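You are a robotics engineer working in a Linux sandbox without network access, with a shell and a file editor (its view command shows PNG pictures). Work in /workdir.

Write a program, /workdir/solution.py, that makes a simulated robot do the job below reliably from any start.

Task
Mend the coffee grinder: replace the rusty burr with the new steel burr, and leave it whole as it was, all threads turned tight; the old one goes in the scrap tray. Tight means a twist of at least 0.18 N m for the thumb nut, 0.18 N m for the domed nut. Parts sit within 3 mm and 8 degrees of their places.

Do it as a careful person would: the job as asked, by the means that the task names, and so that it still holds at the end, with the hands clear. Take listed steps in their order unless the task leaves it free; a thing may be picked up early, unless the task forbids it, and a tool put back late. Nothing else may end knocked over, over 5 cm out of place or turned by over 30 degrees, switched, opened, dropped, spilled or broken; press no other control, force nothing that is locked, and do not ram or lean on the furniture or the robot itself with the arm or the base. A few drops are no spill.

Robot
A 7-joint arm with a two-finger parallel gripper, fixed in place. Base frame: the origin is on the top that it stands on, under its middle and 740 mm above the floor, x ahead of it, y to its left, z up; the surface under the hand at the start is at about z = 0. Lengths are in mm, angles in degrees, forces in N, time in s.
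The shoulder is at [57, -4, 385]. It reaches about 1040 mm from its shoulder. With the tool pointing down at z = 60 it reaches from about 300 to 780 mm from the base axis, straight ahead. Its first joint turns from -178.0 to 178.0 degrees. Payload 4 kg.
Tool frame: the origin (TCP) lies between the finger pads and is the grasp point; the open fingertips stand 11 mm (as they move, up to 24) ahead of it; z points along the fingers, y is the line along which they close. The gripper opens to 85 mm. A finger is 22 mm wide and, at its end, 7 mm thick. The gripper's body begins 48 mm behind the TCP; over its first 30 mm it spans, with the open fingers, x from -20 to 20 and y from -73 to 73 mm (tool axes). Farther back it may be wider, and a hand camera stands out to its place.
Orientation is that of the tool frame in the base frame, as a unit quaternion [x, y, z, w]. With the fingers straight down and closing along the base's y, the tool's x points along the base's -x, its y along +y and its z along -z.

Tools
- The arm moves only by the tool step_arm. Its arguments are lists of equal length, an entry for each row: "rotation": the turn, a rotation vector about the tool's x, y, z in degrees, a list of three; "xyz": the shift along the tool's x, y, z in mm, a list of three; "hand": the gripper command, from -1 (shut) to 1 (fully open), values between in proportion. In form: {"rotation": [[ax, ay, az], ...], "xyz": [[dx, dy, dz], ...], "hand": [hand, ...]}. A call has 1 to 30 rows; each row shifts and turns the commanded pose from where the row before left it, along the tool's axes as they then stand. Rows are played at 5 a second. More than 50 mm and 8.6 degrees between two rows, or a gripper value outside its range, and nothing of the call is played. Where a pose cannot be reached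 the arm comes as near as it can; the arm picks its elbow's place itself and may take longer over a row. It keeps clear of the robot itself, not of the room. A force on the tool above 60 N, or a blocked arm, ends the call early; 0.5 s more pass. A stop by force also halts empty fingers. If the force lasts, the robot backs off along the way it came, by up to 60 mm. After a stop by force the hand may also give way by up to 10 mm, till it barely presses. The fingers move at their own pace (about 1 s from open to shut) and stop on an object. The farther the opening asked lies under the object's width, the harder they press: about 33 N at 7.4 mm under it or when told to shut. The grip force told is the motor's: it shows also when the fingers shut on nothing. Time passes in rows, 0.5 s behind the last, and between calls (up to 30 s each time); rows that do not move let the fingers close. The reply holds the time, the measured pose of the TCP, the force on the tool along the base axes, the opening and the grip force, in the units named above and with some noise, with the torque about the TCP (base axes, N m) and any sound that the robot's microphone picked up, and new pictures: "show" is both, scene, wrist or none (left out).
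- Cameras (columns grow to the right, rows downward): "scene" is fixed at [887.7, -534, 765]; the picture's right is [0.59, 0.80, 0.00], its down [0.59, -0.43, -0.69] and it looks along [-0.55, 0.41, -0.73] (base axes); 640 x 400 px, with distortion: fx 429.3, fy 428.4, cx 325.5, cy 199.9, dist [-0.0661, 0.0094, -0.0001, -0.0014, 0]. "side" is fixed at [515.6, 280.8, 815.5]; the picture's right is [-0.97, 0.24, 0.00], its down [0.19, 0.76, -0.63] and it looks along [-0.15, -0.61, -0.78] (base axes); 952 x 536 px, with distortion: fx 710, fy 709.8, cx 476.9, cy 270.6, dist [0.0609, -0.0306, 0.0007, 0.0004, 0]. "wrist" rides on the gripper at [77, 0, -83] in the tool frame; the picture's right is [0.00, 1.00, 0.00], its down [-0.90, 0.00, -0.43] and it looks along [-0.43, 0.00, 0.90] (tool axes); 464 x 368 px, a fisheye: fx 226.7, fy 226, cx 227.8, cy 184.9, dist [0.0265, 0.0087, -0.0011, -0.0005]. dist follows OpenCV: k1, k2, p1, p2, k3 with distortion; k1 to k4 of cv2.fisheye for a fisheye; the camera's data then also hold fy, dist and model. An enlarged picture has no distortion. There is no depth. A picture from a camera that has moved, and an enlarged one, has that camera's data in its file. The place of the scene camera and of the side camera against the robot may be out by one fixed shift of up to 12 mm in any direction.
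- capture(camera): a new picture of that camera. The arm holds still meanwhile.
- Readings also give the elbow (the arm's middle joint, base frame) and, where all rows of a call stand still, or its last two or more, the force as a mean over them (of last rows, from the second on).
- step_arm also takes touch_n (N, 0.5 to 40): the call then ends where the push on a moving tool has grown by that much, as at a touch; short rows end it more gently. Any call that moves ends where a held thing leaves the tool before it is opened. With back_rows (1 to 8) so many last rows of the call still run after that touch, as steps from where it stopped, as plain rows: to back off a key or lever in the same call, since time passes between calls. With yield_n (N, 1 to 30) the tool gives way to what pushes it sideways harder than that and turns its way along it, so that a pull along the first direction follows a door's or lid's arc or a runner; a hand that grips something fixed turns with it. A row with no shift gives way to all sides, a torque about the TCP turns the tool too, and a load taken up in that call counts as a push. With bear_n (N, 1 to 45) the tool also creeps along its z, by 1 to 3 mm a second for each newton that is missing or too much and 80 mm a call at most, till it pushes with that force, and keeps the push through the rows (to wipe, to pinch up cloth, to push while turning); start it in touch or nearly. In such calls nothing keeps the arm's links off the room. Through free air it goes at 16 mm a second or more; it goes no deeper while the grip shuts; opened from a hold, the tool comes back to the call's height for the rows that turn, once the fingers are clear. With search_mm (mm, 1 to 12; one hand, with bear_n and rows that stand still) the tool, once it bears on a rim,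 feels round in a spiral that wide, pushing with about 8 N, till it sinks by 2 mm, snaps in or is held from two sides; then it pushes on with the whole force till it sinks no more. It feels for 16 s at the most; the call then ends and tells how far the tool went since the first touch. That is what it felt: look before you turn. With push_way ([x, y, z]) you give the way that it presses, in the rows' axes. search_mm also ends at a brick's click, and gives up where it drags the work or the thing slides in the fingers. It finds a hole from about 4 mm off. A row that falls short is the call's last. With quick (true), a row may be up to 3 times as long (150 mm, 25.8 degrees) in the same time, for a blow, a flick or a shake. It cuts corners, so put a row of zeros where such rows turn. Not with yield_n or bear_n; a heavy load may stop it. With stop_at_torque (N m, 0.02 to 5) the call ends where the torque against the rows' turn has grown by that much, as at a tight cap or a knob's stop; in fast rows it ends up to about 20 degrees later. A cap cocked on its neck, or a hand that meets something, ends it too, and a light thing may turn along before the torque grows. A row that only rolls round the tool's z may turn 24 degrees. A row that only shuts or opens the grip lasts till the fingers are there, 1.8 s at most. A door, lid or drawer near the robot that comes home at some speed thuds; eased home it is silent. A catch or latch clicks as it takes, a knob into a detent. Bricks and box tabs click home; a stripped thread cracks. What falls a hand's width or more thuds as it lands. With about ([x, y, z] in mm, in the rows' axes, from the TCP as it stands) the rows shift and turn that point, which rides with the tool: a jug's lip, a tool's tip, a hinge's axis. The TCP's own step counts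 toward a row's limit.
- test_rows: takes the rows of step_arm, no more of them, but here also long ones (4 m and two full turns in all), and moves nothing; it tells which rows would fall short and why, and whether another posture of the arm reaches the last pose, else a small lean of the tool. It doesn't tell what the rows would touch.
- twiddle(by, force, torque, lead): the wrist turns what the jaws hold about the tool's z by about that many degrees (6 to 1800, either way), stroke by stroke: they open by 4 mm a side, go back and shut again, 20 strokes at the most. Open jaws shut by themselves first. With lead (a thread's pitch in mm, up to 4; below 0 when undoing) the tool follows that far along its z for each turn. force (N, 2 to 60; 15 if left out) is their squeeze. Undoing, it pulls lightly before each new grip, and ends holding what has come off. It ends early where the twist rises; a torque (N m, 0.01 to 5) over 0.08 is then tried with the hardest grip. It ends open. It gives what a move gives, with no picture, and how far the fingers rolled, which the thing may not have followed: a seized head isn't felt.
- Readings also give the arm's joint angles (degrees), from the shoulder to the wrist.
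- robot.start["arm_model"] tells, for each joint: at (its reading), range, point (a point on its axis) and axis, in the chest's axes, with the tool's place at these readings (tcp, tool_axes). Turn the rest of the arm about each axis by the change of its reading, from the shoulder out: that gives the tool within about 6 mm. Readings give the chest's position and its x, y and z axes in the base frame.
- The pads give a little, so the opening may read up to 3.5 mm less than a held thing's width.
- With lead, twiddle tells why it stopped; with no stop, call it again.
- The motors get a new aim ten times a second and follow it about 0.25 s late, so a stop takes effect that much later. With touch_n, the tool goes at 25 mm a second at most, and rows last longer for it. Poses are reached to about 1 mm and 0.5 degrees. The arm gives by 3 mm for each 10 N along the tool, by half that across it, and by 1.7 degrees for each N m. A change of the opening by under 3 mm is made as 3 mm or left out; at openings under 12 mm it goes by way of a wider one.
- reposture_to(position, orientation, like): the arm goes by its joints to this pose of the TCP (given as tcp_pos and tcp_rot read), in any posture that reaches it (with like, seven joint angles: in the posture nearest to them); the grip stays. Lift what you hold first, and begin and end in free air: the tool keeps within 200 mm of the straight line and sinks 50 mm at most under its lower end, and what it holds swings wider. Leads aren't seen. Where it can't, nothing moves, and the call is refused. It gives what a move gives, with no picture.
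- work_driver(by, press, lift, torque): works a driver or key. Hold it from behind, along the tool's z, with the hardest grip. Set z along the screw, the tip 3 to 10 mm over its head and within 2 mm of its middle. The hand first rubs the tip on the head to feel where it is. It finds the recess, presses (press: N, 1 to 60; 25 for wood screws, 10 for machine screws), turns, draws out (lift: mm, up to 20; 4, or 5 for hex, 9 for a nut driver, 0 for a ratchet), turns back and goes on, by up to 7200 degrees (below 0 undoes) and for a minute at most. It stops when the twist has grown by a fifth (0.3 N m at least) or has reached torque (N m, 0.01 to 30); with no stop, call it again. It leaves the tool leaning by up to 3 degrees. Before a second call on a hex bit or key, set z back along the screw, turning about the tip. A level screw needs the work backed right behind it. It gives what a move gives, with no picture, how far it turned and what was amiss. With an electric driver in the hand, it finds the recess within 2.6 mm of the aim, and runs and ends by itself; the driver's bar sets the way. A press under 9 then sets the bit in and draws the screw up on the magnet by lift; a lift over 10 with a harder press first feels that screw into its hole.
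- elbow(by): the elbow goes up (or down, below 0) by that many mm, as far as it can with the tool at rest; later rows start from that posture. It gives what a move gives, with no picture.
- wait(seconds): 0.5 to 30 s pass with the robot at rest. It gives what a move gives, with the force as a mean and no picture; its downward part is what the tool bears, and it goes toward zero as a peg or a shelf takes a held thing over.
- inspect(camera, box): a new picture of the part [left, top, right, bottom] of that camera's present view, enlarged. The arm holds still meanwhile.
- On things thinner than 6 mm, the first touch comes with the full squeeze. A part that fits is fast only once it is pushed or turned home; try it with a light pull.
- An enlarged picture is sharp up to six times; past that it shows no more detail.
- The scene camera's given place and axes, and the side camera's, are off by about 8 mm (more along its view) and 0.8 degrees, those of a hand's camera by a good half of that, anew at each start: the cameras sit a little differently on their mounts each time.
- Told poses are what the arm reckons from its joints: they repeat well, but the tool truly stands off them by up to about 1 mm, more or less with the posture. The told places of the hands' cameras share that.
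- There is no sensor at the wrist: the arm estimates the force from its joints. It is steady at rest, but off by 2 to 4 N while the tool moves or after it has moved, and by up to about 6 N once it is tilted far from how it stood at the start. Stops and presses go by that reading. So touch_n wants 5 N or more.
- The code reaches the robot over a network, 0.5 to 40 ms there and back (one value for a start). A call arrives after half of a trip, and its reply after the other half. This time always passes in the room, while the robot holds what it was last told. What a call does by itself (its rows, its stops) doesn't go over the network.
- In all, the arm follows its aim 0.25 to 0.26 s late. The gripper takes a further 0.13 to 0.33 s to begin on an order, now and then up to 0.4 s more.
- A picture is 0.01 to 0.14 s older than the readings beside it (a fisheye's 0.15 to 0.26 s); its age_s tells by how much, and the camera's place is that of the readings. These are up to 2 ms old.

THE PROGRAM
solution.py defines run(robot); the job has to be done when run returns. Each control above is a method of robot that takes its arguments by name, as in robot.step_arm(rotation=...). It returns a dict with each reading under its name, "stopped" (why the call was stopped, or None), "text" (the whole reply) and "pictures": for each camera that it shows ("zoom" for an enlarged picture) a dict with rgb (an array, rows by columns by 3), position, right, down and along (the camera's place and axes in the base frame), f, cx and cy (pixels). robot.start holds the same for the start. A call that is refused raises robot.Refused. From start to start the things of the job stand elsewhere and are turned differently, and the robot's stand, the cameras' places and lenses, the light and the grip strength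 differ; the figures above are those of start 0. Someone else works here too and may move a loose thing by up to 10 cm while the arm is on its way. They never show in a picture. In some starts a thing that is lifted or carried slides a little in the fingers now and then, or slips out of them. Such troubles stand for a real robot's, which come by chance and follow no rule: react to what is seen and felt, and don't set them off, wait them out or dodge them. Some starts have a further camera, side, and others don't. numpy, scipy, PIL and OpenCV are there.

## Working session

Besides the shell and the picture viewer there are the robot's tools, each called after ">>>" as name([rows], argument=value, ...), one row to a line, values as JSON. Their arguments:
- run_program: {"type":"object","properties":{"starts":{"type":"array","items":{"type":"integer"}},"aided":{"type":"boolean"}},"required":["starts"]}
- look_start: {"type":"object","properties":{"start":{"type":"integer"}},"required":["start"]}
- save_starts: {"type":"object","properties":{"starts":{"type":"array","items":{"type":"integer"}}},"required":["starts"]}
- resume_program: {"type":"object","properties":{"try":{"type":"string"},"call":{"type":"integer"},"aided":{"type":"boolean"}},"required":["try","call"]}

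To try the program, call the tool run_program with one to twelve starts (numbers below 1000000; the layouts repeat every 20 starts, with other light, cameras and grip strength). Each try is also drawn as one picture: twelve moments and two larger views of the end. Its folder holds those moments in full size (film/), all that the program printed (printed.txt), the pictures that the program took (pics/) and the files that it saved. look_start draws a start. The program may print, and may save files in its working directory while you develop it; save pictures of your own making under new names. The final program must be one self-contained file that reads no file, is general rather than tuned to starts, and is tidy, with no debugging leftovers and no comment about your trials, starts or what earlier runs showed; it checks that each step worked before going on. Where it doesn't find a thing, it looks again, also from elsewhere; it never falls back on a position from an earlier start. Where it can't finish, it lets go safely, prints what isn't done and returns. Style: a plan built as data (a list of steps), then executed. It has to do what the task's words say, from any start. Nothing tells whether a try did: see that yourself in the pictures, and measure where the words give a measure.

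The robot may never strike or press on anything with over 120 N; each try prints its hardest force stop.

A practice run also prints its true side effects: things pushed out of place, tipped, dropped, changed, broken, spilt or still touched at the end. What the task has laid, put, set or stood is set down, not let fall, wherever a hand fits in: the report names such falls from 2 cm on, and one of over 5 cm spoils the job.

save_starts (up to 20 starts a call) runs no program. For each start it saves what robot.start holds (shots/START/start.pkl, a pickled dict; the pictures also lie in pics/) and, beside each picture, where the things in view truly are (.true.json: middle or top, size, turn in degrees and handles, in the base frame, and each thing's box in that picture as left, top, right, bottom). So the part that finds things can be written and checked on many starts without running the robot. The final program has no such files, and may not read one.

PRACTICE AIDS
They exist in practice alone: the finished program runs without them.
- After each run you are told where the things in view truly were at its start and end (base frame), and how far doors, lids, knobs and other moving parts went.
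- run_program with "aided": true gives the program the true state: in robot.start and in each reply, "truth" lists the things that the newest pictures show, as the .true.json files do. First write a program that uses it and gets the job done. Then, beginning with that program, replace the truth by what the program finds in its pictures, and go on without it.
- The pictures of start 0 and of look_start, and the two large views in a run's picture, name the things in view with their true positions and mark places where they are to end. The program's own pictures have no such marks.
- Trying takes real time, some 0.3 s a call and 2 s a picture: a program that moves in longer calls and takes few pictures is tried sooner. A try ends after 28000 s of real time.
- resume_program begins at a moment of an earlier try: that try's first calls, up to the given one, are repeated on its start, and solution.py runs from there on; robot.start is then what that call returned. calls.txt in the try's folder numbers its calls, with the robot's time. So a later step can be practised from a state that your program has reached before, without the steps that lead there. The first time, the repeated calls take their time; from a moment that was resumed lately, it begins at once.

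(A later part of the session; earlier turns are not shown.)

```bash
cd /workdir && ls && wc -l src/*.py && cat build.py && cat src/a_geom.py src/b_view.py
```

```text
M.pkl
M0.pkl
M2.pkl
M3.pkl
M4.pkl
build.py
data.py
dev
devv.py
ed.py
fv.py
lay.py
lg.sh
mont.py
pics
res.py
runs
sh14.py
shots
solution.py
src
start0
t1.py
t10.py
t11.py
t12.py
t13.py
t2.py
t3.py
t4.py
t5.py
t6.py
t7.py
t8.py
t9.py
v
  113 src/a_geom.py
  191 src/b_view.py
  129 src/c_shapes.py
  137 src/d_arm.py
   58 src/e_things.py
  220 src/f_sight.py
  207 src/g_hand.py
  269 src/h_job.py
 1324 total
import sys,glob,pickle,numpy as np
src=''.join(open(f).read() for f in sorted(glob.glob('/workdir/src/*.py'))).rstrip()+'\n'
if len(sys.argv)>1:
    src+='\n\n'+open('/workdir/dev/wrap.py').read()
    for f in sys.argv[1:]: src+='\n'+open(f'/workdir/dev/{f}.py').read()
open('/workdir/solution.py','w').write(src)
compile(src,'solution.py','exec')
from dataclasses import dataclass
from functools import reduce
from typing import Callable

import cv2
import numpy as np
from scipy.ndimage import gaussian_filter1d, label
from scipy.spatial.transform import Rotation as Rot

# ---------------------------------------------------------------- geometry (mm, degrees)

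UP = np.array([0.0, 0.0, 1.0])


def wrap(angle):
    return (angle + 180.0) % 360.0 - 180.0


def unit(v):
    v = np.asarray(v, float)
    return v / np.maximum(np.linalg.norm(v, axis=-1, keepdims=True), 1e-9)


def heading(angle):
    return np.array([np.cos(np.radians(angle)), np.sin(np.radians(angle)), 0.0])


def bearing(v):
    return float(np.degrees(np.arctan2(v[1], v[0])))


def angle_between(a, b):
    return float(np.degrees(np.arccos(np.clip(unit(a) @ unit(b), -1.0, 1.0))))


def frame(shift=(0, 0, 0), turn=(0, 0, 0)):
    """A 4x4 pose from a shift and a rotation vector."""
    pose = np.eye(4)
    pose[:3, :3] = cv2.Rodrigues(np.radians(np.asarray(turn, float)))[0]
    pose[:3, 3] = shift
    return pose


def turn_of(pose):
    return Rot.from_matrix(pose[:3, :3]).as_rotvec(degrees=True)


def inv(pose):
    return np.linalg.inv(pose)


def apply(pose, points):
    return np.asarray(points, float) @ pose[:3, :3].T + pose[:3, 3]


def shifted(pose, by):
    return frame(by) @ pose


def turned(pose, turn, about=None):
    """The pose turned by a base-frame rotation vector about a point (its own origin by default)."""
    about = pose[:3, 3] if about is None else np.asarray(about, float)
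    return frame(about, turn) @ frame(-about) @ pose


def swing(a, b):
    """The rotation vector of the shortest turn that takes direction a to direction b."""
    return unit(np.cross(a, b)) * angle_between(a, b)


def tilt_of(pose):
    return angle_between(pose[:3, 2], UP)


def pointing(position, head, lean=(0, 0, 0)):
    """A tool pose with the fingers down and the camera toward the bearing `head`, then leaned."""
    return turned(frame(position, head * UP) @ frame(turn=(180, 0, 0)), lean)


def lean_of(tool):
    return swing(-UP, tool[:3, 2])


def head_of(tool):
    return bearing(turned(tool, -lean_of(tool))[:3, 0])


def backed(tool, by):
    return tool @ frame((0, 0, -by))


def apart(a, b):
    """The level distance between two poses."""
    return float(np.linalg.norm((a - b)[:2, 3]))


def box_points(box, gap=1e9):
    """A lattice through a box (low corner, high corner); its corners alone by default."""
    axes = [np.linspace(low, high, int((high - low) / gap) + 2) for low, high in zip(*box)]
    return np.stack(np.meshgrid(*axes), axis=-1).reshape(-1, 3)


def box_distance(points, pose, box):
    local = apply(inv(pose), points)
    beyond = np.maximum(box[0] - local, local - box[1])
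    return np.linalg.norm(np.maximum(beyond, 0), axis=-1) + np.minimum(beyond.max(axis=-1), 0)


def gap_to(points, solids):
    """Each point's distance from the nearest of these (pose, box) solids; below 0 inside."""
    return np.min([box_distance(points, pose, box) for pose, box in solids], axis=0)


# ---------------------------------------------------------------- pictures and outline fitting

class View:
    """One picture with its camera; `mount` corrects the told place of the camera."""

    def __init__(self, picture, mount=np.eye(4)):
        self.rgb = np.asarray(picture["rgb"], np.float32)
        axes = np.column_stack([picture["right"], picture["down"], picture["along"]])
        self.told = frame(picture["position"], turn_of(axes))
        self.pose = self.told @ mount
        self.focal = np.array([picture["f"], picture.get("fy", picture["f"])], float)
        self.centre = np.array([picture["cx"], picture["cy"]], float)
        self.model = picture.get("model")
        self.dist = picture.get("dist")
        self.blocks = []

    @property
    def eye(self):
        return self.pose[:3, 3]

    def project(self, points):
        local = (np.asarray(points, float) - self.eye) @ self.pose[:3, :3]
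        xy = local[..., :2] / np.maximum(local[..., 2:], 1e-3)
        r = np.maximum(np.linalg.norm(xy, axis=-1, keepdims=True), 1e-9)
        if self.model == "fisheye":
            a = np.arctan(r)
            xy = xy / r * a * (1 + sum(k * a ** (2 * i + 2) for i, k in enumerate(self.dist)))
        elif self.model == "radial":
            r2 = np.minimum(r, 1.5) ** 2
            xy = xy * (1 + self.dist[0] * r2 + self.dist[1] * r2 ** 2)
        return xy * self.focal + self.centre

    def scale(self, point):
        """Pixels to the millimetre at a point."""
        return self.focal[0] / np.linalg.norm(point - self.eye)

    def sample(self, pixels, image=None):
        image = self.rgb if image is None else image
        flat = np.clip(pixels.reshape(-1, 2), -9, 9999).astype(np.float32)
        grid = np.resize(flat, (len(flat) // 1024 + 1, 1024, 2))
        values = cv2.remap(image, grid, None, cv2.INTER_LINEAR, borderMode=cv2.BORDER_REPLICATE)
        return values.reshape(-1, *image.shape[2:])[:len(flat)].reshape(*pixels.shape[:-1], *image.shape[2:])

    def shows(self, points):
        """Which of these points lie in the picture with nothing known in front of them."""
        pixels = self.project(points)
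        seen = np.all((pixels > 2) & (pixels < np.array(self.rgb.shape[1::-1]) - 3), axis=-1)
        for pose, (low, high) in self.blocks:
            start = apply(inv(pose), self.eye)
            way = apply(inv(pose), points) - start + 1e-9
            ends = (low - start) / way, (high - start) / way
            enter, leave = np.minimum(*ends).max(axis=-1), np.maximum(*ends).min(axis=-1)
            seen &= ~((enter < leave) & (leave > 0) & (leave < 1))
        return seen


def ramp(value, low, high):
    return np.clip((value - low) / (high - low), 0.0, 1.0)


def tones(rgb):
    """Colour measures that grow inside an outline of that tone."""
    r, g, b = np.moveaxis(rgb, -1, 0)
    total = r + g + b + 30.0
    light = np.log(total) / 3
    return {"blue": (b - r) / total, "gold": (r + g - 2 * b) / total, "red": (r - g) / total,
            "light": light, "dark": -light}


class Outline:
    """Points on the visible edges of a shape, each with its tangent, outward way and tone."""

    def __init__(self, shape, view, pose):
        eye = apply(inv(pose), view.eye)
        pieces = shape(eye)
        points, along, outward = (np.vstack([piece[i] for piece in pieces]) for i in range(3))
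        tone = np.concatenate([[piece[3]] * len(piece[0]) for piece in pieces])
        pixels = view.project(apply(pose, points))
        keep = view.shows(apply(pose, points))
        self.points, self.tone, self.pixels = points[keep], tone[keep], pixels[keep]
        self.view, self.in_sight = view, np.sum(keep) / max(len(keep), 1)
        self.along = unit(view.project(apply(pose, self.points + 0.05 * along[keep])) - self.pixels)
        normal = self.along[:, ::-1] * [1, -1]
        out = view.project(apply(pose, self.points + 0.05 * outward[keep])) - self.pixels
        self.normal = normal * np.where(np.sum(normal * out, axis=1) < 0, -1, 1)[:, None]

    def edges(self, reach):
        """Edge strength (0..1) along each normal, up to `reach` pixels either way, and its exact place."""
        steps = np.arange(-reach - 4, reach + 5)
        line = self.pixels[:, None] + steps[None, :, None] * self.normal[:, None]
        colour = np.mean([self.view.sample(line + k * self.along[:, None]) for k in (-2, -1, 0, 1, 2)], axis=0)
        level = gaussian_filter1d(colour.mean(axis=2), 2.0, axis=1)
        slope = np.linalg.norm(gaussian_filter1d(colour, 0.9, axis=1, order=1), axis=2) / (level + 40.0)
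        left, mid, right = slope[:, 3:-5], slope[:, 4:-4], slope[:, 5:-3]
        peak = (mid > left) & (mid >= right)
        place = steps[4:-4] + np.clip(0.5 * (right - left) / np.maximum(2 * mid - left - right, 1e-9), -0.5, 0.5)
        strength = peak * np.maximum(mid - 0.02, 0.0) / (mid + 0.05)
        for name, measure in tones(colour).items():
            rows = self.tone == name
            step = (measure[rows, 2:-6] + measure[rows, 1:-7] - measure[rows, 6:-2] - measure[rows, 7:-1]) / 2
            strength[rows] *= ramp(step, 0.0, 0.04)
        return strength, place


def fit(scene, spread, reach, rounds=7):
    """Fits outlines to picture edges.

    scene(x) lists (view, shape, pose) for the parameters x; `spread` is their expected size about 0 and
    `reach` how many pixels off the outlines may start. Returns x and the share of the outlines that lies on edges.
    """
    spread = np.asarray(spread, float)
    x = np.zeros(len(spread))

    def offsets(outlines, values):
        return np.concatenate([np.sum((view.project(apply(pose, o.points)) - o.pixels) * o.normal, axis=1)
                               for o, (view, _, pose) in zip(outlines, scene(values))])

    for turn in range(rounds):
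        outlines = [Outline(shape, view, pose) for view, shape, pose in scene(x)]
        if sum(len(o.points) for o in outlines) < 12:
            return x, 0.0
        span = int(max(reach * 0.5 ** turn, 3))
        strength, place = (np.vstack(part) for part in zip(*(o.edges(span) for o in outlines)))
        slopes = np.column_stack([offsets(outlines, x + 0.01 * step) * 100 for step in np.diag(spread)])
        move = best_move(strength, slopes, x / spread, span) if span > 4 else np.zeros(len(x))
        rows = np.arange(len(place))
        for width in np.geomspace(max(span / 4, 1.5), max(span / 10, 0.8), 5):
            miss = place - (slopes @ move)[:, None]
            weights = strength / (1 + (miss / width) ** 2) ** 2
            best = weights.argmax(axis=1)
            weight = weights[rows, best] / max(width, 1.0) ** 2
            normal = slopes.T @ (slopes * weight[:, None]) + np.eye(len(x))
            move = np.linalg.solve(normal, slopes.T @ (weight * place[rows, best]) - x / spread)
        x = x + move * spread
    view, _, pose = scene(x)[-1]
    on_edge = np.abs(miss) < np.clip(0.25 * view.scale(pose[:3, 3]), 1.3, 2.5)
    return x, float(np.mean(np.max(ramp(strength, 0.0, 0.3) * on_edge, axis=1)))


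def best_move(strength, slopes, start, span):
    """A seeded random search for the parameter step that puts most outline points on edges."""
    random = np.random.default_rng(0)
    rows = np.arange(0, len(slopes), len(slopes) // 300 + 1)
    shape = np.linalg.cholesky(np.linalg.inv(slopes.T @ slopes / len(slopes) / (span / 2.5) ** 2 + np.eye(len(start))))
    moves = np.zeros((1, len(start)))
    for size in (1.0, 0.4, 0.15):
        blur = max(span * size / 7, 0.8)
        field = gaussian_filter1d(strength[rows], blur, axis=1, mode="constant") * blur * 2.5
        field = np.pad(np.minimum(field, 0.8), ((0, 0), (1, 1)))
        tries = moves[random.integers(len(moves), size=3000)]
        moves = np.vstack([moves, tries + random.normal(size=tries.shape) @ shape.T * size])
        at = np.clip((moves @ slopes[rows].T).round().astype(int) + span + 1, 0, 2 * span + 2)
        score = field[np.arange(len(rows)), at].mean(axis=1) - 0.005 * np.sum((moves + start) ** 2, axis=1)
        moves = moves[np.argsort(-score)[:12]]
    return moves[0]


def refine(views, shape, pose, spread, reach):
    """The pose that fits the views best, and its share.

    `spread` holds the expected shifts and turns in the pose's own axes, `reach` how many mm it may be off.
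    """
    pixels = reach * max(view.scale(pose[:3, 3]) for view in views)
    x, share = fit(lambda x: [(view, shape, pose @ frame(x[:3], x[3:])) for view in views],
                   np.maximum(spread, 1e-3), np.clip(pixels, 5, 60))
    return pose @ frame(x[:3], x[3:]), share


def search(view, shape, poses, half, step):
    """Slides each pose over a level square about its place; gives (score, pose) of the best spots, best first."""
    line = np.arange(-half, half + 0.1, step)
    shifts = np.stack(np.meshgrid(line, line, [0.0]), axis=-1).reshape(-1, 3)
    blurred = cv2.GaussianBlur(view.rgb, (0, 0), 0.7)
    found = []
    for pose in poses:
        outline = Outline(shape, view, pose)
        if outline.in_sight < 0.5:
            continue
        some = slice(None, None, len(outline.points) // 60 + 1)
        pixels = view.project(apply(pose, outline.points[some]) + shifts[:, None])
        across = outline.normal[some] * max(0.6 * step * view.scale(pose[:3, 3]), 1.5)
        inner, outer = view.sample(pixels - across, blurred), view.sample(pixels + across, blurred)
        score = ramp(np.linalg.norm(inner - outer, axis=-1) / ((inner + outer).mean(axis=-1) / 2 + 40.0), 0.1, 0.5)
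        for (name, inside), outside in zip(tones(inner).items(), tones(outer).values()):
            rows = outline.tone[some] == name
            score[:, rows] *= ramp((inside - outside)[:, rows], 0.0, 0.08)
        score = score.mean(axis=1) * np.sqrt(outline.in_sight)
        found.append((float(score.max()), shifted(pose, shifts[score.argmax()])))
    return sorted(found, key=lambda item: -item[0])
```

```bash
cd /workdir && cat src/c_shapes.py src/d_arm.py src/e_things.py
```

```text
# ---------------------------------------------------------------- shapes of the parts
# A shape takes the eye's place in the part's frame and lists the edges that show from there.
# A part's frame has its origin in the middle of the underside and z along its hole.

STUD_X = 62.0


def facing(eye, points, normal):
    return np.sum(unit(eye - points) * normal, axis=-1)


def ring(eye, radius, z, tone, x=0.0, when=lambda top, side: top > 0.1):
    """A level circle; when(top, side) picks its points by how a top face and a side face there face the eye."""
    a = np.linspace(0, 2 * np.pi, int(np.clip(5 * radius, 24, 120)), endpoint=False)
    out = np.column_stack([np.cos(a), np.sin(a), 0 * a])
    points = radius * out + [x, 0, z]
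    keep = when(facing(eye, points, UP), facing(eye, points, out))
    return points[keep], np.cross(UP, out)[keep], out[keep], tone


def line(start, end, outward, tone, gap=2.0):
    start, end = np.asarray(start, float), np.asarray(end, float)
    count = max(int(np.linalg.norm(end - start) / gap), 2)
    points = start + (np.arange(count)[:, None] + 0.5) / count * (end - start)
    return points, np.tile(unit(end - start), (count, 1)), np.tile(np.asarray(outward, float), (count, 1)), tone


def flanks(eye, radius, low, high, tone):
    """The two side edges of an upright cylinder."""
    distance = np.hypot(*eye[:2])
    if distance < 1.2 * radius:
        return []
    ways = [heading(bearing(eye) + side * np.degrees(np.arccos(radius / distance))) for side in (-1, 1)]
    return [line(radius * way + low * UP, radius * way + high * UP, way, tone, 1.5) for way in ways]


def drum(eye, radius, low, high, tone):
    """The silhouette of an upright cylinder."""
    return [ring(eye, radius, high, tone, when=lambda top, side: top * side < 0),
            ring(eye, radius, low, tone, when=lambda top, side: top * side > 0),
            *flanks(eye, radius, low, high, tone)]


def ball(eye, centre, radius, tone):
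    way = unit(eye - centre)
    dip = radius / np.linalg.norm(eye - centre)
    first = unit(np.cross(way, [0.6, 0.8, 0.0]))
    a = np.linspace(0, 2 * np.pi, 48, endpoint=False)[:, None]
    out = first * np.cos(a) + np.cross(way, first) * np.sin(a)
    return centre + radius * (dip * way + np.sqrt(1 - dip ** 2) * out), np.cross(way, out), out, tone


def oblong(low, high, z, tone, gap=2.0):
    """The four edges of a level rectangle: two along x, then two along y."""
    (x0, y0), (x1, y1) = low, high
    return [line((x0, y0, z), (x1, y0, z), (0, -1, 0), tone, gap), line((x0, y1, z), (x1, y1, z), (0, 1, 0), tone, gap),
            line((x0, y0, z), (x0, y1, z), (-1, 0, 0), tone, gap), line((x1, y0, z), (x1, y1, z), (1, 0, 0), tone, gap)]


def block(eye, low, high, tone, gap=2.0):
    """The level edges in the silhouette of a box."""
    pieces = []
    for z, up in ((high[2], UP), (low[2], -UP)):
        for edge in oblong(low[:2], high[:2], z, tone, gap):
            if facing(eye, edge[0][0], up) * facing(eye, edge[0][0], edge[2][0]) < 0:
                pieces.append(edge)
    return pieces


def open_pads_shape(eye):
    """The finger pads in the tool frame, with the gripper fully open."""
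    pieces = []
    for k in (-1, 1):
        pieces += [line((-11, k * 42.75, -24), (-11, k * 42.75, 3), (0, -k, 0), "dark", 0.7),
                   line((11, k * 49.25, -25), (11, k * 49.25, 4), (0, k, 0), "any", 0.7),
                   line((11, k * 44.1, -25), (11, k * 44.1, 4), (0, -k, 0), "light", 0.7),
                   line((-5, k * 42.5, 10.3), (5, k * 42.5, 10.3), UP, "dark", 0.5),
                   line((11, k * 44.5, -26.7), (11, k * 49, -26.7), -UP, "light", 0.2),
                   line((9, k * 43.3, 9.95), (9, k * 48.5, 9.95), UP, "dark", 0.2)]
    return pieces


def grinder_shape(eye):
    """The bowl's rim, and the edges of the top plate that the bowl does not hide."""
    pieces = [ring(eye, 52.5, 97, "blue"), ring(eye, 48.8, 97, "dark")]
    for points, along, outward, tone in block(eye, (-75, -64, 63.3), (75, 64, 66.5), "any", 4.0):
        at_rim = points + (eye - points) * (97 - points[:, 2:]) / (eye[2] - points[:, 2:])
        clear = np.hypot(at_rim[:, 0], at_rim[:, 1]) > 54
        pieces.append((points[clear], along[clear], outward[clear], tone))
    return pieces


def thumb_nut_shape(eye):
    return [*drum(eye, 13.2, 5.4, 15, "gold"), ring(eye, 3.2, 15, "any"),
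            ring(eye, 13.2, 15, "light", when=lambda top, side: (top > 0.1) & (side > 0))]


def domed_nut_shape(eye):
    return drum(eye, 13.2, 5.2, 15, "dark")


def burr_shape(eye, tone="light"):
    return [ring(eye, 11.05, 42, tone), ring(eye, 6.1, 42, "dark"),
            ring(eye, 11.05, 23, "any", when=lambda top, side: side > 0.1),
            ring(eye, 19.6, 0.3, "any", when=lambda top, side: side > -0.1)]


def rusty_burr_shape(eye):
    return burr_shape(eye, "any")


def bridge_shape(eye):
    return [*block(eye, (-76, -11, 0), (76, 11, 12), "dark", 2.5), ring(eye, 6.5, 12, "any"),
            ring(eye, 3.75, 12, "any", -STUD_X), ring(eye, 3.75, 12, "any", STUD_X)]


def crank_arm_shape(eye):
    return [*oblong((14, -6.85), (56, 6.85), 24.7, "any")[:2], ball(eye, np.array([72.0, 0, 42]), 12, "any")]


def crank_shape(eye):
    return [*crank_arm_shape(eye), *oblong((-11, -11), (11, 11), 25, "any", 1.2)[:3],
            *oblong((-4.7, -4.7), (4.7, 4.7), 25, "dark", 1.2)]


def tray_shape(eye):
    return oblong((-45, -45), (45, 45), 23, "red", 3.0)[:2] + oblong((-55, -35), (55, 35), 23, "red", 3.0)[2:]


# ---------------------------------------------------------------- the arm

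class Trouble(Exception):
    """Something did not go as it should; the step may be tried again."""


def fingertip(opening):
    """How far the fingertips stand ahead of the TCP."""
    return float(np.interp(opening, (26, 40, 60, 85), (23.7, 22.0, 18.6, 10.5)))


def gripper_boxes(opening):
    """The fingers and the palm, in the tool frame."""
    tip, half = fingertip(opening), opening / 2
    finger = [((-12, half - 0.5, tip - 38), (12, half + 8, tip + 0.3)),
              ((-14, half + 1, tip - 85), (14, half + 16, tip - 12)),
              ((-20, half + 3, -90), (20, half + 32, tip - 42)),
              ((-20, half + 3, -90), (20, 73, tip - 60))]
    mirrored = [((low[0], -high[1], low[2]), (high[0], -low[1], high[2])) for low, high in finger]
    return np.array(finger + mirrored + [((-20, -45, -90), (20, 45, -48)), ((-45, -45, -200), (45, 45, -76))], float)


def hand_points(opening):
    """Points through all of the hand, camera included, in the tool frame."""
    return np.vstack([box_points(box, 14) for box in (*gripper_boxes(opening), ((40, -25, -110), (110, 25, -61)))])


class Arm:
    """Moves the tool by poses in the base frame. The twist is the camera's bearing against the arm's own."""

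    WRIST = 310.0
    NEAREST, FARTHEST = 255.0, 708.0

    def __init__(self, robot, after_call):
        self.robot, self.reading, self.hand = robot, robot.start, 1.0
        self.after_call = after_call
        self.aim, self.at_rest = self.pose, False
        self.shoulder = np.add(robot.start["chest position"], [*robot.start["arm_model"]["point"][0][:2], 0.0])

    @property
    def pose(self):
        return frame(self.reading["tcp_pos"], Rot.from_quat(self.reading["tcp_rot"]).as_rotvec(degrees=True))

    @property
    def opening(self):
        return self.reading["opening"]

    @property
    def twist(self):
        last_joint = self.reading["joint angles"][6]
        return last_joint + wrap(self.twist_at(self.aim) - last_joint)

    def azimuth(self, pose):
        return bearing(pose[:3, 3] - self.shoulder)

    def twist_at(self, tool):
        return wrap(head_of(tool) - self.azimuth(tool))

    def reaches(self, tool, margin=0.0):
        span = np.linalg.norm(backed(tool, self.WRIST)[:3, 3] - self.shoulder)
        return self.NEAREST + margin < span < self.FARTHEST - margin

    def within_reach(self, tool):
        """The pose, leaned in or out as little as it takes to reach it."""
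        axis = np.cross(heading(self.azimuth(tool)), UP)
        for lean in sorted(range(-30, 31, 2), key=abs):
            if self.reaches(turned(tool, lean * axis)):
                return turned(tool, lean * axis)
        raise Trouble("a place is out of the arm's reach")

    def call(self, name, **arguments):
        """Runs a control of the robot; gives why it stopped early, or None.

        The joints stick and slip about their aim, so the aim is drawn only half way toward each reading.
        """
        self.reading, self.at_rest = getattr(self.robot, name)(**arguments), name == "wait"
        miss = inv(self.aim) @ self.pose
        trust = 1.0 if self.reading["stopped"] or np.linalg.norm(miss[:3, 3]) > 2.5 else 0.0 if self.at_rest else 0.5
        self.aim = self.aim @ frame(trust * miss[:3, 3], trust * turn_of(miss))
        self.after_call()
        if name == "step_arm" and "out of reach" in self.reading["text"]:
            raise Trouble("the arm fell short of a pose")
        return self.reading["stopped"]

    def rows(self, steps, **options):
        """Plays steps, each a pose in the frame of the one before."""
        for first in range(0, len(steps), 30):
            batch = steps[first:first + 30]
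            self.aim = reduce(np.matmul, batch, self.aim)
            stopped = self.call("step_arm", rotation=[turn_of(step).tolist() for step in batch],
                                xyz=[step[:3, 3].tolist() for step in batch], hand=[self.hand] * len(batch), **options)
            if stopped:
                return stopped
        return None

    def move(self, target, twist=None, step=45.0, **options):
        """Goes to a pose along an arc about the shoulder, by the shortest roll unless a twist is given."""
        twist = self.twist + wrap(self.twist_at(target) - self.twist) if twist is None else twist
        start, end = (np.array([self.azimuth(pose), np.hypot(*(pose[:2, 3] - self.shoulder[:2])), pose[2, 3],
                                roll, *lean_of(pose)]) for pose, roll in ((self.aim, self.twist), (target, twist)))
        change = end - start
        change[0] = wrap(change[0])
        length = np.linalg.norm([np.radians(change[0]) * max(start[1], end[1]), *change[1:3]])
        turn = np.hypot(change[0] + change[3], np.linalg.norm(change[4:]))
        poses = []
        for share in np.linspace(0, 1, int(max(length / step, turn / 8.0)) + 2):
            azimuth, radius, z, roll, *lean = start + share * change
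            poses.append(pointing(self.shoulder * [1, 1, 0] + radius * heading(azimuth) + z * UP, azimuth + roll, lean))
        return self.rows([inv(a) @ b for a, b in zip(poses, poses[1:])], **options)

    def go(self, target, twist=None, step=45.0):
        """A move through free air."""
        stopped = self.move(target, twist, step)
        if stopped:
            raise Trouble(stopped)

    def settle(self, target, tolerance=0.35):
        for _ in range(5):
            if apart(self.pose, target) < tolerance and abs(self.pose[2, 3] - target[2, 3]) < 1.0:
                return
            self.go(target)

    def rest(self):
        """Lets the arm come to a stand, as a picture is a little older than its readings."""
        if not self.at_rest:
            self.call("wait", seconds=0.5)

    def grip(self, opening):
        self.hand = float(np.clip(opening / 42.5 - 1, -1, 1))
        self.rows([np.eye(4)] * 2)

    def roll(self, degrees, rise=0.0, step=23.9, **options):
        """Rolls about the fingers, anticlockwise as seen from above, while rising."""
        count = int(np.ceil(abs(degrees) / step))
        return self.rows([frame((0, 0, -rise / count), (0, 0, -degrees / count))] * count, **options)


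# ---------------------------------------------------------------- the things of the job

FELT_Z = 9.0


@dataclass(eq=False)
class Thing:
    name: str
    shape: Callable
    boxes: list                 # what it fills, in its own frame
    is_round: bool = False
    rest_pitch: float = 0.0     # how far it tips when it lies on the board
    pose: np.ndarray = None     # in the base frame, once it has been seen

    def solids(self):
        return [] if self.pose is None else [(self.pose, np.array(box, float)) for box in self.boxes]

    def corners(self, pose=None):
        return apply(self.pose if pose is None else pose, np.vstack([box_points(box) for box in self.boxes]))


@dataclass(eq=False)
class Part(Thing):
    seat: np.ndarray = None     # its place in the grinder's frame
    entry: float = 161.0        # height of the tip that it goes over, in the grinder's frame
    grip_z: float = 26.0        # the TCP stands this far over its underside
    width: float = 22.0         # between the pads
    turns: float = 0.0          # of its thread
    mounted: bool = True
    raised: float = 0.0         # how far it stands over its seat while it is mounted
    place: np.ndarray = None    # where it is to be set down on the board
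    hold: np.ndarray = None     # its pose in the tool frame while it is held


def upright_box(radius, low, high, x=0.0):
    return (x - radius, -radius, low), (x + radius, radius, high)


def make_things():
    nut = dict(is_round=True, width=25.5, grip_z=26.2)
    burr = dict(boxes=[upright_box(19.6, 0, 23), upright_box(11, 23, 42)], is_round=True,
                seat=frame((0, 0, 69)), grip_z=50.0)
    things = [
        Thing("grinder", grinder_shape, [((-75, -67, FELT_Z), (75, 67, 68)), upright_box(53, 68, 97),
                                         upright_box(5, 97, 161), upright_box(8, 68, 137, -STUD_X),
                                         upright_box(8, 68, 137, STUD_X)]),
        Thing("scrap tray", tray_shape, [((-55, -45, 0), (55, 45, 24))]),
        Part("domed nut", domed_nut_shape, [upright_box(13.2, 0, 20)], seat=frame((0, 0, 150)), turns=6.5, **nut),
        Part("crank", crank_shape, [upright_box(11, 0, 25), ((11, -7, 19), (80, 7, 25)), upright_box(12, 25, 54, 72)],
             seat=frame((0, 0, 125), -90 * UP), grip_z=27.0, rest_pitch=16.0),
        *(Part(name, thumb_nut_shape, [upright_box(13.2, 0, 15)], seat=frame((x, 0, 125)), entry=137.0, turns=7.0, **nut)
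          for name, x in (("first thumb nut", STUD_X), ("second thumb nut", -STUD_X))),
        Part("bridge", bridge_shape, [((-76, -11, 0), (76, 11, 12))], seat=frame((0, 0, 113)), grip_z=25.7),
        Part("rusty burr", rusty_burr_shape, **burr),
        Part("new burr", burr_shape, mounted=False, **burr)]
    return {thing.name: thing for thing in things}
```

```bash
cd /workdir && cat src/f_sight.py
```

```text
# ---------------------------------------------------------------- seeing

GOOD_FIT = 0.5


def level_grid(centre, half, step):
    line = np.arange(-half, half + 0.1, step)
    return np.stack(np.meshgrid(line, line, [0.0]), axis=-1)[:, :, 0] + centre


def peaks(score, grid, count, least, spacing):
    """The places of the highest scores on a grid, the highest first."""
    spots = []
    while len(spots) < count and score.max() > least:
        spots.append(grid[np.unravel_index(score.argmax(), score.shape)] * [1, 1, 0])
        score = score * (np.linalg.norm((grid - spots[-1])[..., :2], axis=-1) > spacing)
    return spots


def blue_spots(views):
    """Places that look like the grinder's blue bowl."""
    grid = level_grid(85 * UP, 900, 6)
    blue = sum(ramp(tones(view.sample(view.project(grid)))["blue"], 0.1, 0.28) * view.shows(grid) for view in views)
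    return peaks(cv2.GaussianBlur(blue, (0, 0), 5) - cv2.GaussianBlur(blue, (0, 0), 12), grid, 3, 0.01, 120)


def odd_spots(view, centre):
    """Places round a centre where something small and unknown stands out from the ground."""
    grid = level_grid(centre * [1, 1, 0] + 24 * UP, 300, 2)
    image = view.sample(view.project(grid))
    ground = cv2.medianBlur(image.astype(np.uint8), 35)
    odd = ramp(np.linalg.norm(image - ground, axis=-1) / (ground.mean(axis=-1) + 40.0), 0.15, 0.5)
    free = cv2.erode((view.shows(grid) & (gap_to(grid, view.blocks) > 0)).astype(np.uint8), np.ones((5, 5)))
    odd = (odd * free).astype(np.float32)
    score = cv2.GaussianBlur(odd, (0, 0), 4) - 1.5 * cv2.GaussianBlur(odd, (0, 0), 18)
    return peaks(score * np.exp(-np.sum((grid - centre)[..., :2] ** 2, axis=-1) / 300 ** 2), grid, 5, 0.03, 30)


class Sight:
    """Finds the things with the hand's camera and keeps their poses up to date."""

    def __init__(self, arm, things):
        self.arm, self.things, self.grinder = arm, things, things["grinder"]
        self.parts = [thing for thing in things.values() if isinstance(thing, Part)]
        self.lens = View(arm.robot.start["pictures"]["wrist"])
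        self.on_tool = inv(arm.pose) @ self.lens.told
        self.mount = np.eye(4)
        self.ground = self.bare = None

    def shoot(self, points=None):
        """A picture, enlarged about these points if there are any."""
        self.arm.rest()
        if points is None:
            return View(self.arm.robot.capture(camera="wrist")["pictures"]["wrist"], self.mount)
        self.lens.pose = self.arm.pose @ self.on_tool @ self.mount
        size = np.array(self.lens.rgb.shape[1::-1])
        pixels = np.clip(self.lens.project(points), 0, size)
        half = int(np.clip(np.ptp(pixels, axis=0).max() / 2 + 8, 39, 125))
        centre = np.clip((pixels.min(axis=0) + pixels.max(axis=0)) // 2, half, size - half).astype(int)
        box = [*(centre - half).tolist(), *(centre + half).tolist()]
        return View(self.arm.robot.inspect(camera="wrist", box=box)["pictures"]["zoom"], self.mount)

    def follow(self):
        """Carries the parts along with the grinder or the hand."""
        for part in self.parts:
            if part.hold is not None:
                part.pose = self.arm.pose @ part.hold
            elif part.mounted and self.grinder.pose is not None:
                part.pose = self.grinder.pose @ part.seat @ frame(part.raised * UP)

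    def solids(self, *but):
        self.follow()
        return [solid for thing in self.things.values() if thing not in but for solid in thing.solids()]

    def masked(self, view, *but):
        """The view, told what else stands in its way."""
        view.blocks = self.solids(*but) + [(self.arm.pose, box) for box in gripper_boxes(self.arm.opening)]
        return view

    def calibrate(self, with_grinder=False):
        """Finds how the camera really sits, from the open finger pads and, once it is known, the grinder."""
        self.arm.rest()
        tool, first = self.arm.pose, self.mount
        pads = self.shoot(apply(tool, box_points(((-11, -55, -30), (11, 55, 14)))))
        views = [self.masked(self.shoot(self.grinder.corners()), self.grinder)] if with_grinder else []

        def grinder_at(x):
            return self.grinder.pose @ frame(x[6:9], x[9] * UP)

        def scene(x):
            for view in [pads, *views]:
                view.pose = view.told @ first @ frame(x[:3], x[3:6])
            return [(pads, open_pads_shape, tool)] + [(view, grinder_shape, grinder_at(x)) for view in views]

        spread, reach = ([1.5] * 3 + [0.6] * 3 + [2, 2, 2, 1], 12) if with_grinder else ([5] * 3 + [0.6] * 3, 44)
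        x, share = fit(scene, spread, reach, rounds=9)
        if share < 0.65:
            return False
        self.mount = first @ frame(x[:3], x[3:6])
        if with_grinder:
            self.grinder.pose = grinder_at(x)
        return True

    def see_grinder(self, view=None, reach=7):
        view = self.masked(view or self.shoot(self.grinder.corners()), self.grinder)
        pose, share = refine([view], grinder_shape, self.grinder.pose, (3, 3, 0.5, 0, 0, 2), reach)
        if share > GOOD_FIT:
            self.grinder.pose = pose
            self.follow()
        return share > GOOD_FIT

    def see(self, thing, earlier=None, reach=8):
        """Measures a loose thing near where it should be; `earlier` gathers the views of one approach."""
        views = [] if earlier is None else earlier
        views.append(self.masked(self.shoot(thing.corners()), thing))
        tilt = 2.0 * (tilt_of(thing.pose) > 1)
        spread = (3, 3, 1.0, tilt, tilt, 0 if thing.is_round else 3)
        pose, share = refine(views[-1:], thing.shape, thing.pose, spread, reach)
        if share > GOOD_FIT:
            both, joint_share = refine(views, thing.shape, pose, spread, 2)
            thing.pose = both if joint_share > 0.8 * share else pose
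        return share > GOOD_FIT

    def see_held(self, part):
        """Measures how the part sits in the fingers now."""
        view = self.masked(self.shoot(part.corners(self.arm.pose @ part.hold)), part)
        spread = (0.1, 0.2, 4, 0, 0, 0) if part.turns else (1.0, 0.2, 4, 0, 2, 0 if part.is_round else 0.3)
        pose, share = refine([view], part.shape, part.pose, spread, 9)
        if share > 0.3:
            part.hold = inv(self.arm.pose) @ pose
        return share > 0.3

    def resting(self, thing, yaw=0.0):
        """How a thing stands on the board, as a pose over the origin."""
        lift = self.grinder.pose[2, 3] + FELT_Z + 11 * np.sin(np.radians(thing.rest_pitch))
        return frame(lift * UP, yaw * UP) @ frame(turn=(0, thing.rest_pitch, 0))

    def scan(self, thing, centre):
        """Looks for a loose thing all round a place, from where the hand is."""
        view = self.shoot()
        if thing.is_round:
            guesses = [shifted(self.resting(thing), spot) for spot in odd_spots(self.masked(view, thing), centre)]
        else:
            cells = level_grid(centre * [1, 1, 0], 240, 80).reshape(-1, 3)
            rests = [self.resting(thing, yaw) for yaw in range(0, 360 if thing.rest_pitch else 180, 6)]
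            found = search(view, thing.shape, [shifted(rest, cell) for cell in cells for rest in rests], 40, 4)
            self.masked(view, thing)
            guesses = []
            for _, pose in found[:200]:
                if view.shows(thing.corners(pose)).mean() > 0.7 and all(apart(pose, p) > 12 for p in guesses):
                    guesses.append(pose)
        best = (GOOD_FIT + 0.1, None)
        for guess in guesses[:5]:
            best = max(best, self.examine(thing, guess), key=lambda item: item[0])
            if best[0] > 0.8:
                break
        if best[1] is not None:
            thing.pose = best[1]
        return best[1] is not None

    def examine(self, thing, guess):
        """The share and pose of the best fit near a guess; it leans only where that fits clearly better."""
        view = self.shoot(np.vstack([thing.corners(shifted(guess, 20 * heading(way))) for way in (0, 90, 180, 270)]))
        starts = [guess]
        if thing.is_round:
            leans = [frame(turn=25 * heading(way)) for way in range(0, 360, 30)]
            found = search(view, thing.shape, [guess @ frame((0, 0, -5)) @ lean for lean in leans], 36, 1.5)
            starts = [pose for _, pose in search(view, thing.shape, starts, 30, 1.0) + found[:3]]
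        self.masked(view, thing)
        yaw, fits = 0 if thing.is_round else 4, [(0.0, guess)]
        for start in starts:
            for tilt in (0, 6):
                pose, share = refine([view], thing.shape, start, (3, 3, 4, tilt, tilt, yaw), 4 if thing.is_round else 8)
                if Outline(thing.shape, view, pose).in_sight > 0.6 and gap_to(pose[:3, 3] + 8 * UP, view.blocks) > -9:
                    fits.append((share - 0.08 * (tilt_of(pose) > 0.1), pose))
        return max(fits, key=lambda item: item[0])

    def scan_grinder(self, centre):
        """Looks for the grinder round a place; of its two like-looking turns it keeps the one nearer the last."""
        view, last = self.shoot(), self.grinder.pose
        turns = [frame(centre, yaw * UP) for yaw in range(0, 180, 5)]
        for _, pose in search(view, grinder_shape, turns, 120, 4)[:3]:
            if last is not None and pose[:3, 0] @ last[:3, 0] < 0:
                pose = turned(pose, 180 * UP)
            self.grinder.pose = pose
            if self.see_grinder(reach=10) and self.see_grinder():
                return True
        self.grinder.pose = last
        return False

    def see_mounted(self, part, view=None, reach=5):
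        """How a part stands against its seat, as a pose in the seat's frame; None if it doesn't show there."""
        seat = self.grinder.pose @ part.seat
        view = self.masked(view or self.shoot(part.corners(seat)), part)
        spread = (0.1, 0.1, 4, 0, 0, 0) if part.is_round else (0.7, 0.7, 2, 0, 0, 4)
        pose, share = refine([view], part.shape, seat @ frame(part.raised * UP), spread, reach)
        return inv(seat) @ pose if share > 0.25 else None

    def map_felt(self):
        """Takes a picture, and notes which of the places that it shows are bare felt."""
        view = self.masked(self.shoot())
        if self.ground is None:
            self.ground = level_grid(self.grinder.pose[:3, 3] + FELT_Z * UP, 400, 4)
            self.bare = np.zeros(self.ground.shape[:2], bool)
        pixels = view.project(self.ground)
        shown = view.shows(self.ground) & (np.linalg.norm(pixels - view.centre, axis=-1) < 0.9 * view.focal[0])
        near = shown & (np.linalg.norm(self.ground - self.grinder.pose[:3, 3], axis=-1) < 145)
        if near.sum() > 150:
            colour = view.sample(pixels, cv2.GaussianBlur(view.rgb, (0, 0), 1.2))
            felt = np.median(colour[near], axis=0)
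            hue, light = np.linalg.norm(unit(colour) - unit(felt), axis=-1), colour.sum(axis=-1) / felt.sum()
            self.bare[shown] = ((hue < 0.07) & (light > 0.55) & (light < 1.6))[shown]
            patches = label(self.bare)[0]
            self.bare &= patches == np.bincount(patches[self.bare], minlength=1).argmax()

    def is_bare(self, points):
        cells = np.clip(np.round((points - self.ground[0, 0]) / 4).astype(int), 0, len(self.ground) - 1)
        return self.bare[cells[..., 1], cells[..., 0]]
```

```bash
cd /workdir && cat src/g_hand.py
```

```text
# ---------------------------------------------------------------- taking, carrying and setting down

READY = 38.0            # the opening with which the fingers go round a part
MOST_TWIST = 165.0
HAND = hand_points(READY + 4)


class Handler:
    """Takes, carries and sets down the parts, with a look before each contact."""

    def __init__(self, robot):
        self.arm = Arm(robot, self.check_hold)
        self.things = make_things()
        self.sight = Sight(self.arm, self.things)
        self.grinder, self.tray = self.things["grinder"], self.things["scrap tray"]

    @property
    def held(self):
        return next((part for part in self.sight.parts if part.hold is not None), None)

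    def check_hold(self):
        part = self.held
        if part and self.arm.opening < part.width - 6:
            part.pose, part.hold = frame((self.arm.pose @ part.hold)[:3, 3] * [1, 1, 0] + FELT_Z * UP), None
            raise Trouble(f"the {part.name} slipped out of the fingers")

    def clear_height(self, tool):
        """The TCP height at which the hand and its load pass over everything."""
        hanging = apply(tool, HAND) if self.held is None else np.vstack(
            [apply(tool, HAND), self.held.corners(tool @ self.held.hold)])
        tops = [apply(pose, box_points(box))[:, 2].max() for pose, box in self.sight.solids(self.held)]
        return max([170.0, *tops]) + 12 + tool[2, 3] - hanging[:, 2].min()

    def over(self, tool, height=0.0):
        return shifted(tool, (max(self.clear_height(tool), height, tool[2, 3]) - tool[2, 3]) * UP)

    def rise(self):
        if self.arm.pose[2, 3] < self.clear_height(self.arm.pose) - 3:
            self.arm.go(self.arm.within_reach(self.over(self.arm.aim)), step=25)

    def travel(self, tool, height=0.0):
        """Goes up, and across to high above this pose."""
        self.rise()
        target = self.arm.within_reach(self.over(tool, height))
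        self.arm.go(target, self.arm.twist_at(target))
        if abs(self.arm.reading["joint angles"][2]) > 60:
            self.arm.call("elbow", by=200)

    def look_down_on(self, place, height=290.0):
        """Brings the camera over a place, with the tool on the robot's side of it where there is room."""
        pose = frame(place * [1, 1, 0])
        head = self.arm.azimuth(pose)
        self.travel(pointing(pose[:3, 3] - 40 * heading(head), head), height)

    def find(self, thing):
        """Looks for a thing where it was last seen, then from several places over the board."""
        last = (self.grinder if thing.pose is None else thing).pose[:3, 3].copy()
        ways = [self.arm.azimuth(self.grinder.pose) + turn for turn in (180, 90, -90, 0)]
        for place in [last] + [self.grinder.pose[:3, 3] + 150 * heading(way) for way in ways]:
            self.look_down_on(place)
            if thing is self.grinder:
                if self.sight.scan_grinder(place * [1, 1, 0] + last[2] * UP):
                    return
            elif self.sight.scan(thing, place):
                return
        raise Trouble(f"the {thing.name} is nowhere to be seen")

    def room(self, tool, *but):
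        """How far the hand in this pose keeps from all other things, and its body from the board."""
        points = apply(tool, HAND)
        return min(gap_to(points, self.sight.solids(*but)).min(), points[HAND[:, 2] < -20, 2].min() - FELT_Z)

    def grip_pose(self, part, spin=0.0, pitch=0.0):
        """The tool round a part: spun about the part's hole and pitched about the middle of the pads."""
        pivot = part.grip_z - 16 + 11 * np.sin(np.radians(abs(pitch)))
        return backed(part.pose @ frame(pivot * UP, spin * UP) @ frame(turn=(0, pitch, 0)) @ frame(turn=(180, 0, 0)), 16)

    def choose_grip(self, part):
        """The spin and pitch with which the hand best reaches a part and gets by its neighbours."""
        options = []
        for spin in range(0, 360, 15 if part.is_round else 180):
            for pitch in sorted(range(-28, 29, 4), key=abs):
                tool = self.grip_pose(part, spin, pitch)
                if self.arm.reaches(tool) and self.arm.reaches(backed(tool, 45)):
                    twists = [self.arm.twist_at(tool)]
                    cost = 2.0 * abs(pitch) + abs(twists[0]) / 20 + 5.0 * (part.rest_pitch > 0 and spin > 0) * 4
                    if not part.is_round:
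                        twists.append(self.arm.twist_at(self.grinder.pose @ part.seat @ inv(part.pose) @ tool))
                    room = 20.0 if part.mounted else self.room(tool, part)
                    if room > 1 and np.abs(twists).max() < MOST_TWIST:
                        options.append((cost + 2.0 * max(18 - room, 0), spin, pitch))
                        break
        if not options:
            raise Trouble(f"the hand can't get at the {part.name}")
        return min(options)[1:]

    def close_on(self, part, spin=0.0):
        """Shuts the fingers on a part; they centre it and square it to the pads."""
        self.arm.grip(0)
        if abs(self.arm.opening - part.width + 0.7) > 3.5:
            self.arm.grip(READY)
            raise Trouble(f"the fingers did not close on the {part.name}")
        hold = inv(self.arm.pose) @ part.pose @ frame(turn=spin * UP * part.is_round)
        across = frame(turn=(180, 0, 0)) @ frame(turn=180 * UP * (hold[0, 0] < 0))
        pitch = np.degrees(np.arctan2(-hold[0, 2], -hold[2, 2]))
        part.hold, part.mounted = frame(hold[:3, 3] * [1, 0, 1], (0, pitch, 0)) @ across, False

    def reach_down(self, tool):
        """The last stretch round a part, ready to stop at a touch."""
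        if self.arm.move(tool, step=5, touch_n=9):
            self.arm.go(backed(self.arm.aim, 30))
            raise Trouble("the fingers met something on their way down")

    def pick(self, part):
        """Takes a part that lies loose."""
        for _ in range(6):
            if part.pose is None:
                self.find(part)
            grip, planned, views = self.choose_grip(part), part.pose, []
            self.travel(backed(self.grip_pose(part, *grip), 45))
            self.arm.grip(READY)
            if not self.sight.see(part, views):
                self.find(part)
                continue
            if apart(part.pose, planned) > 12:
                continue
            self.arm.go(backed(self.grip_pose(part, *grip), 45))
            if not self.sight.see(part, views, reach=4):
                continue
            self.arm.go(backed(self.grip_pose(part, *grip), part.boxes[0][1][2] + 8))
            self.reach_down(self.grip_pose(part, *grip))
            if self.sight.see(part, views, reach=4):
                self.arm.settle(self.grip_pose(part, *grip))
                self.close_on(part, grip[0])
                self.arm.go(shifted(self.arm.aim, 20 * UP), step=10)
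                return
            self.arm.go(backed(self.arm.aim, 45))
        raise Trouble(f"the {part.name} could not be taken")

    def free_place(self, part):
        """The best pose on bare felt for a part, clear of all else and of the places kept for others; or None."""
        hold = inv(frame(part.grip_z * UP, (180, 0, 0))) if part.hold is None else part.hold
        others = self.sight.solids(part) + [(other.place, np.array(box, float)) for other in self.sight.parts
                                            if other is not part and other.place is not None for box in other.boxes]
        spots = level_grid(self.grinder.pose[:3, 3] * [1, 1, 0], 260, 10).reshape(-1, 3)
        options = []
        for yaw in bearing(self.grinder.pose[:3, 0]) + np.arange(0, 360, 30 if part.is_round else 15):
            rest = self.sight.resting(part, yaw)
            outline = self.footprint(part, rest)
            bare = spots[self.sight.is_bare(outline + spots[:, None]).mean(axis=1) > 0.98]
            for spot, gap in zip(bare, gap_to(outline + bare[:, None] + 12 * UP, others).min(axis=1)):
                tool = shifted(rest, spot) @ inv(hold)
                twist = abs(self.arm.twist_at(tool))
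                if gap > 10 and twist < 140 and self.arm.reaches(tool, 12):
                    cost = apart(tool, self.grinder.pose) + 0.4 * twist + 8 * max(28 - gap, 0)
                    options.append((cost, shifted(rest, spot), tool))
        best = (np.inf, None)
        for cost, pose, tool in sorted(options, key=lambda option: option[0]):
            if cost > best[0]:
                break
            room = self.room(tool, part)
            if room > 8 and cost + 8 * max(22 - room, 0) < best[0]:
                best = (cost + 8 * max(22 - room, 0), pose)
        return best[1]

    def footprint(self, part, pose):
        """Points on the board under a part and a margin round it."""
        corners = part.corners(np.eye(4))
        low, high = corners.min(axis=0) * [1, 1, 0] - [8, 8, 0], corners.max(axis=0) * [1, 1, 0] + [8, 8, 0]
        points = apply(pose, np.unique(box_points((low, high), 11), axis=0))
        return points * [1, 1, 0] + (self.grinder.pose[2, 3] + FELT_Z) * UP

    def park(self, part):
        """Sets the held part down on a free place of the board."""
        self.rise()
        for attempt in range(6):
            pose = self.free_place(part)
            if pose is None:
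                self.travel(pointing(self.grinder.pose[:3, 3], self.arm.azimuth(self.grinder.pose) + 120 * (attempt % 3 - 1)), 280)
            else:
                self.travel(pose @ inv(part.hold))
            self.sight.map_felt()
            if pose is not None and self.sight.is_bare(self.footprint(part, pose)).mean() > 0.9:
                part.place = None
                return self.set_down(part, pose)
        raise Trouble(f"there is no free place for the {part.name}")

    def set_down(self, part, pose):
        """Lowers the held part from high over this pose until it stands, and lets go."""
        self.arm.go(self.arm.within_reach(shifted(pose @ inv(part.hold), 45 * UP)))
        self.sight.see_held(part)
        tool = self.arm.within_reach(pose @ inv(part.hold))
        self.arm.go(shifted(tool, 11 * UP), step=20)
        if not self.arm.move(shifted(tool, -14 * UP), step=1.5, touch_n=6):
            raise Trouble(f"the {part.name} found nothing to stand on")
        self.let_go(part)
        part.pose = shifted(pose, (part.pose - pose)[:3, 3] * [1, 1, 0])
        self.arm.go(backed(self.arm.aim, 45), step=15)
        if not self.sight.see(part):
            self.find(part)

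    def let_go(self, part):
        self.sight.follow()
        part.hold = None
        self.arm.grip(READY)
```

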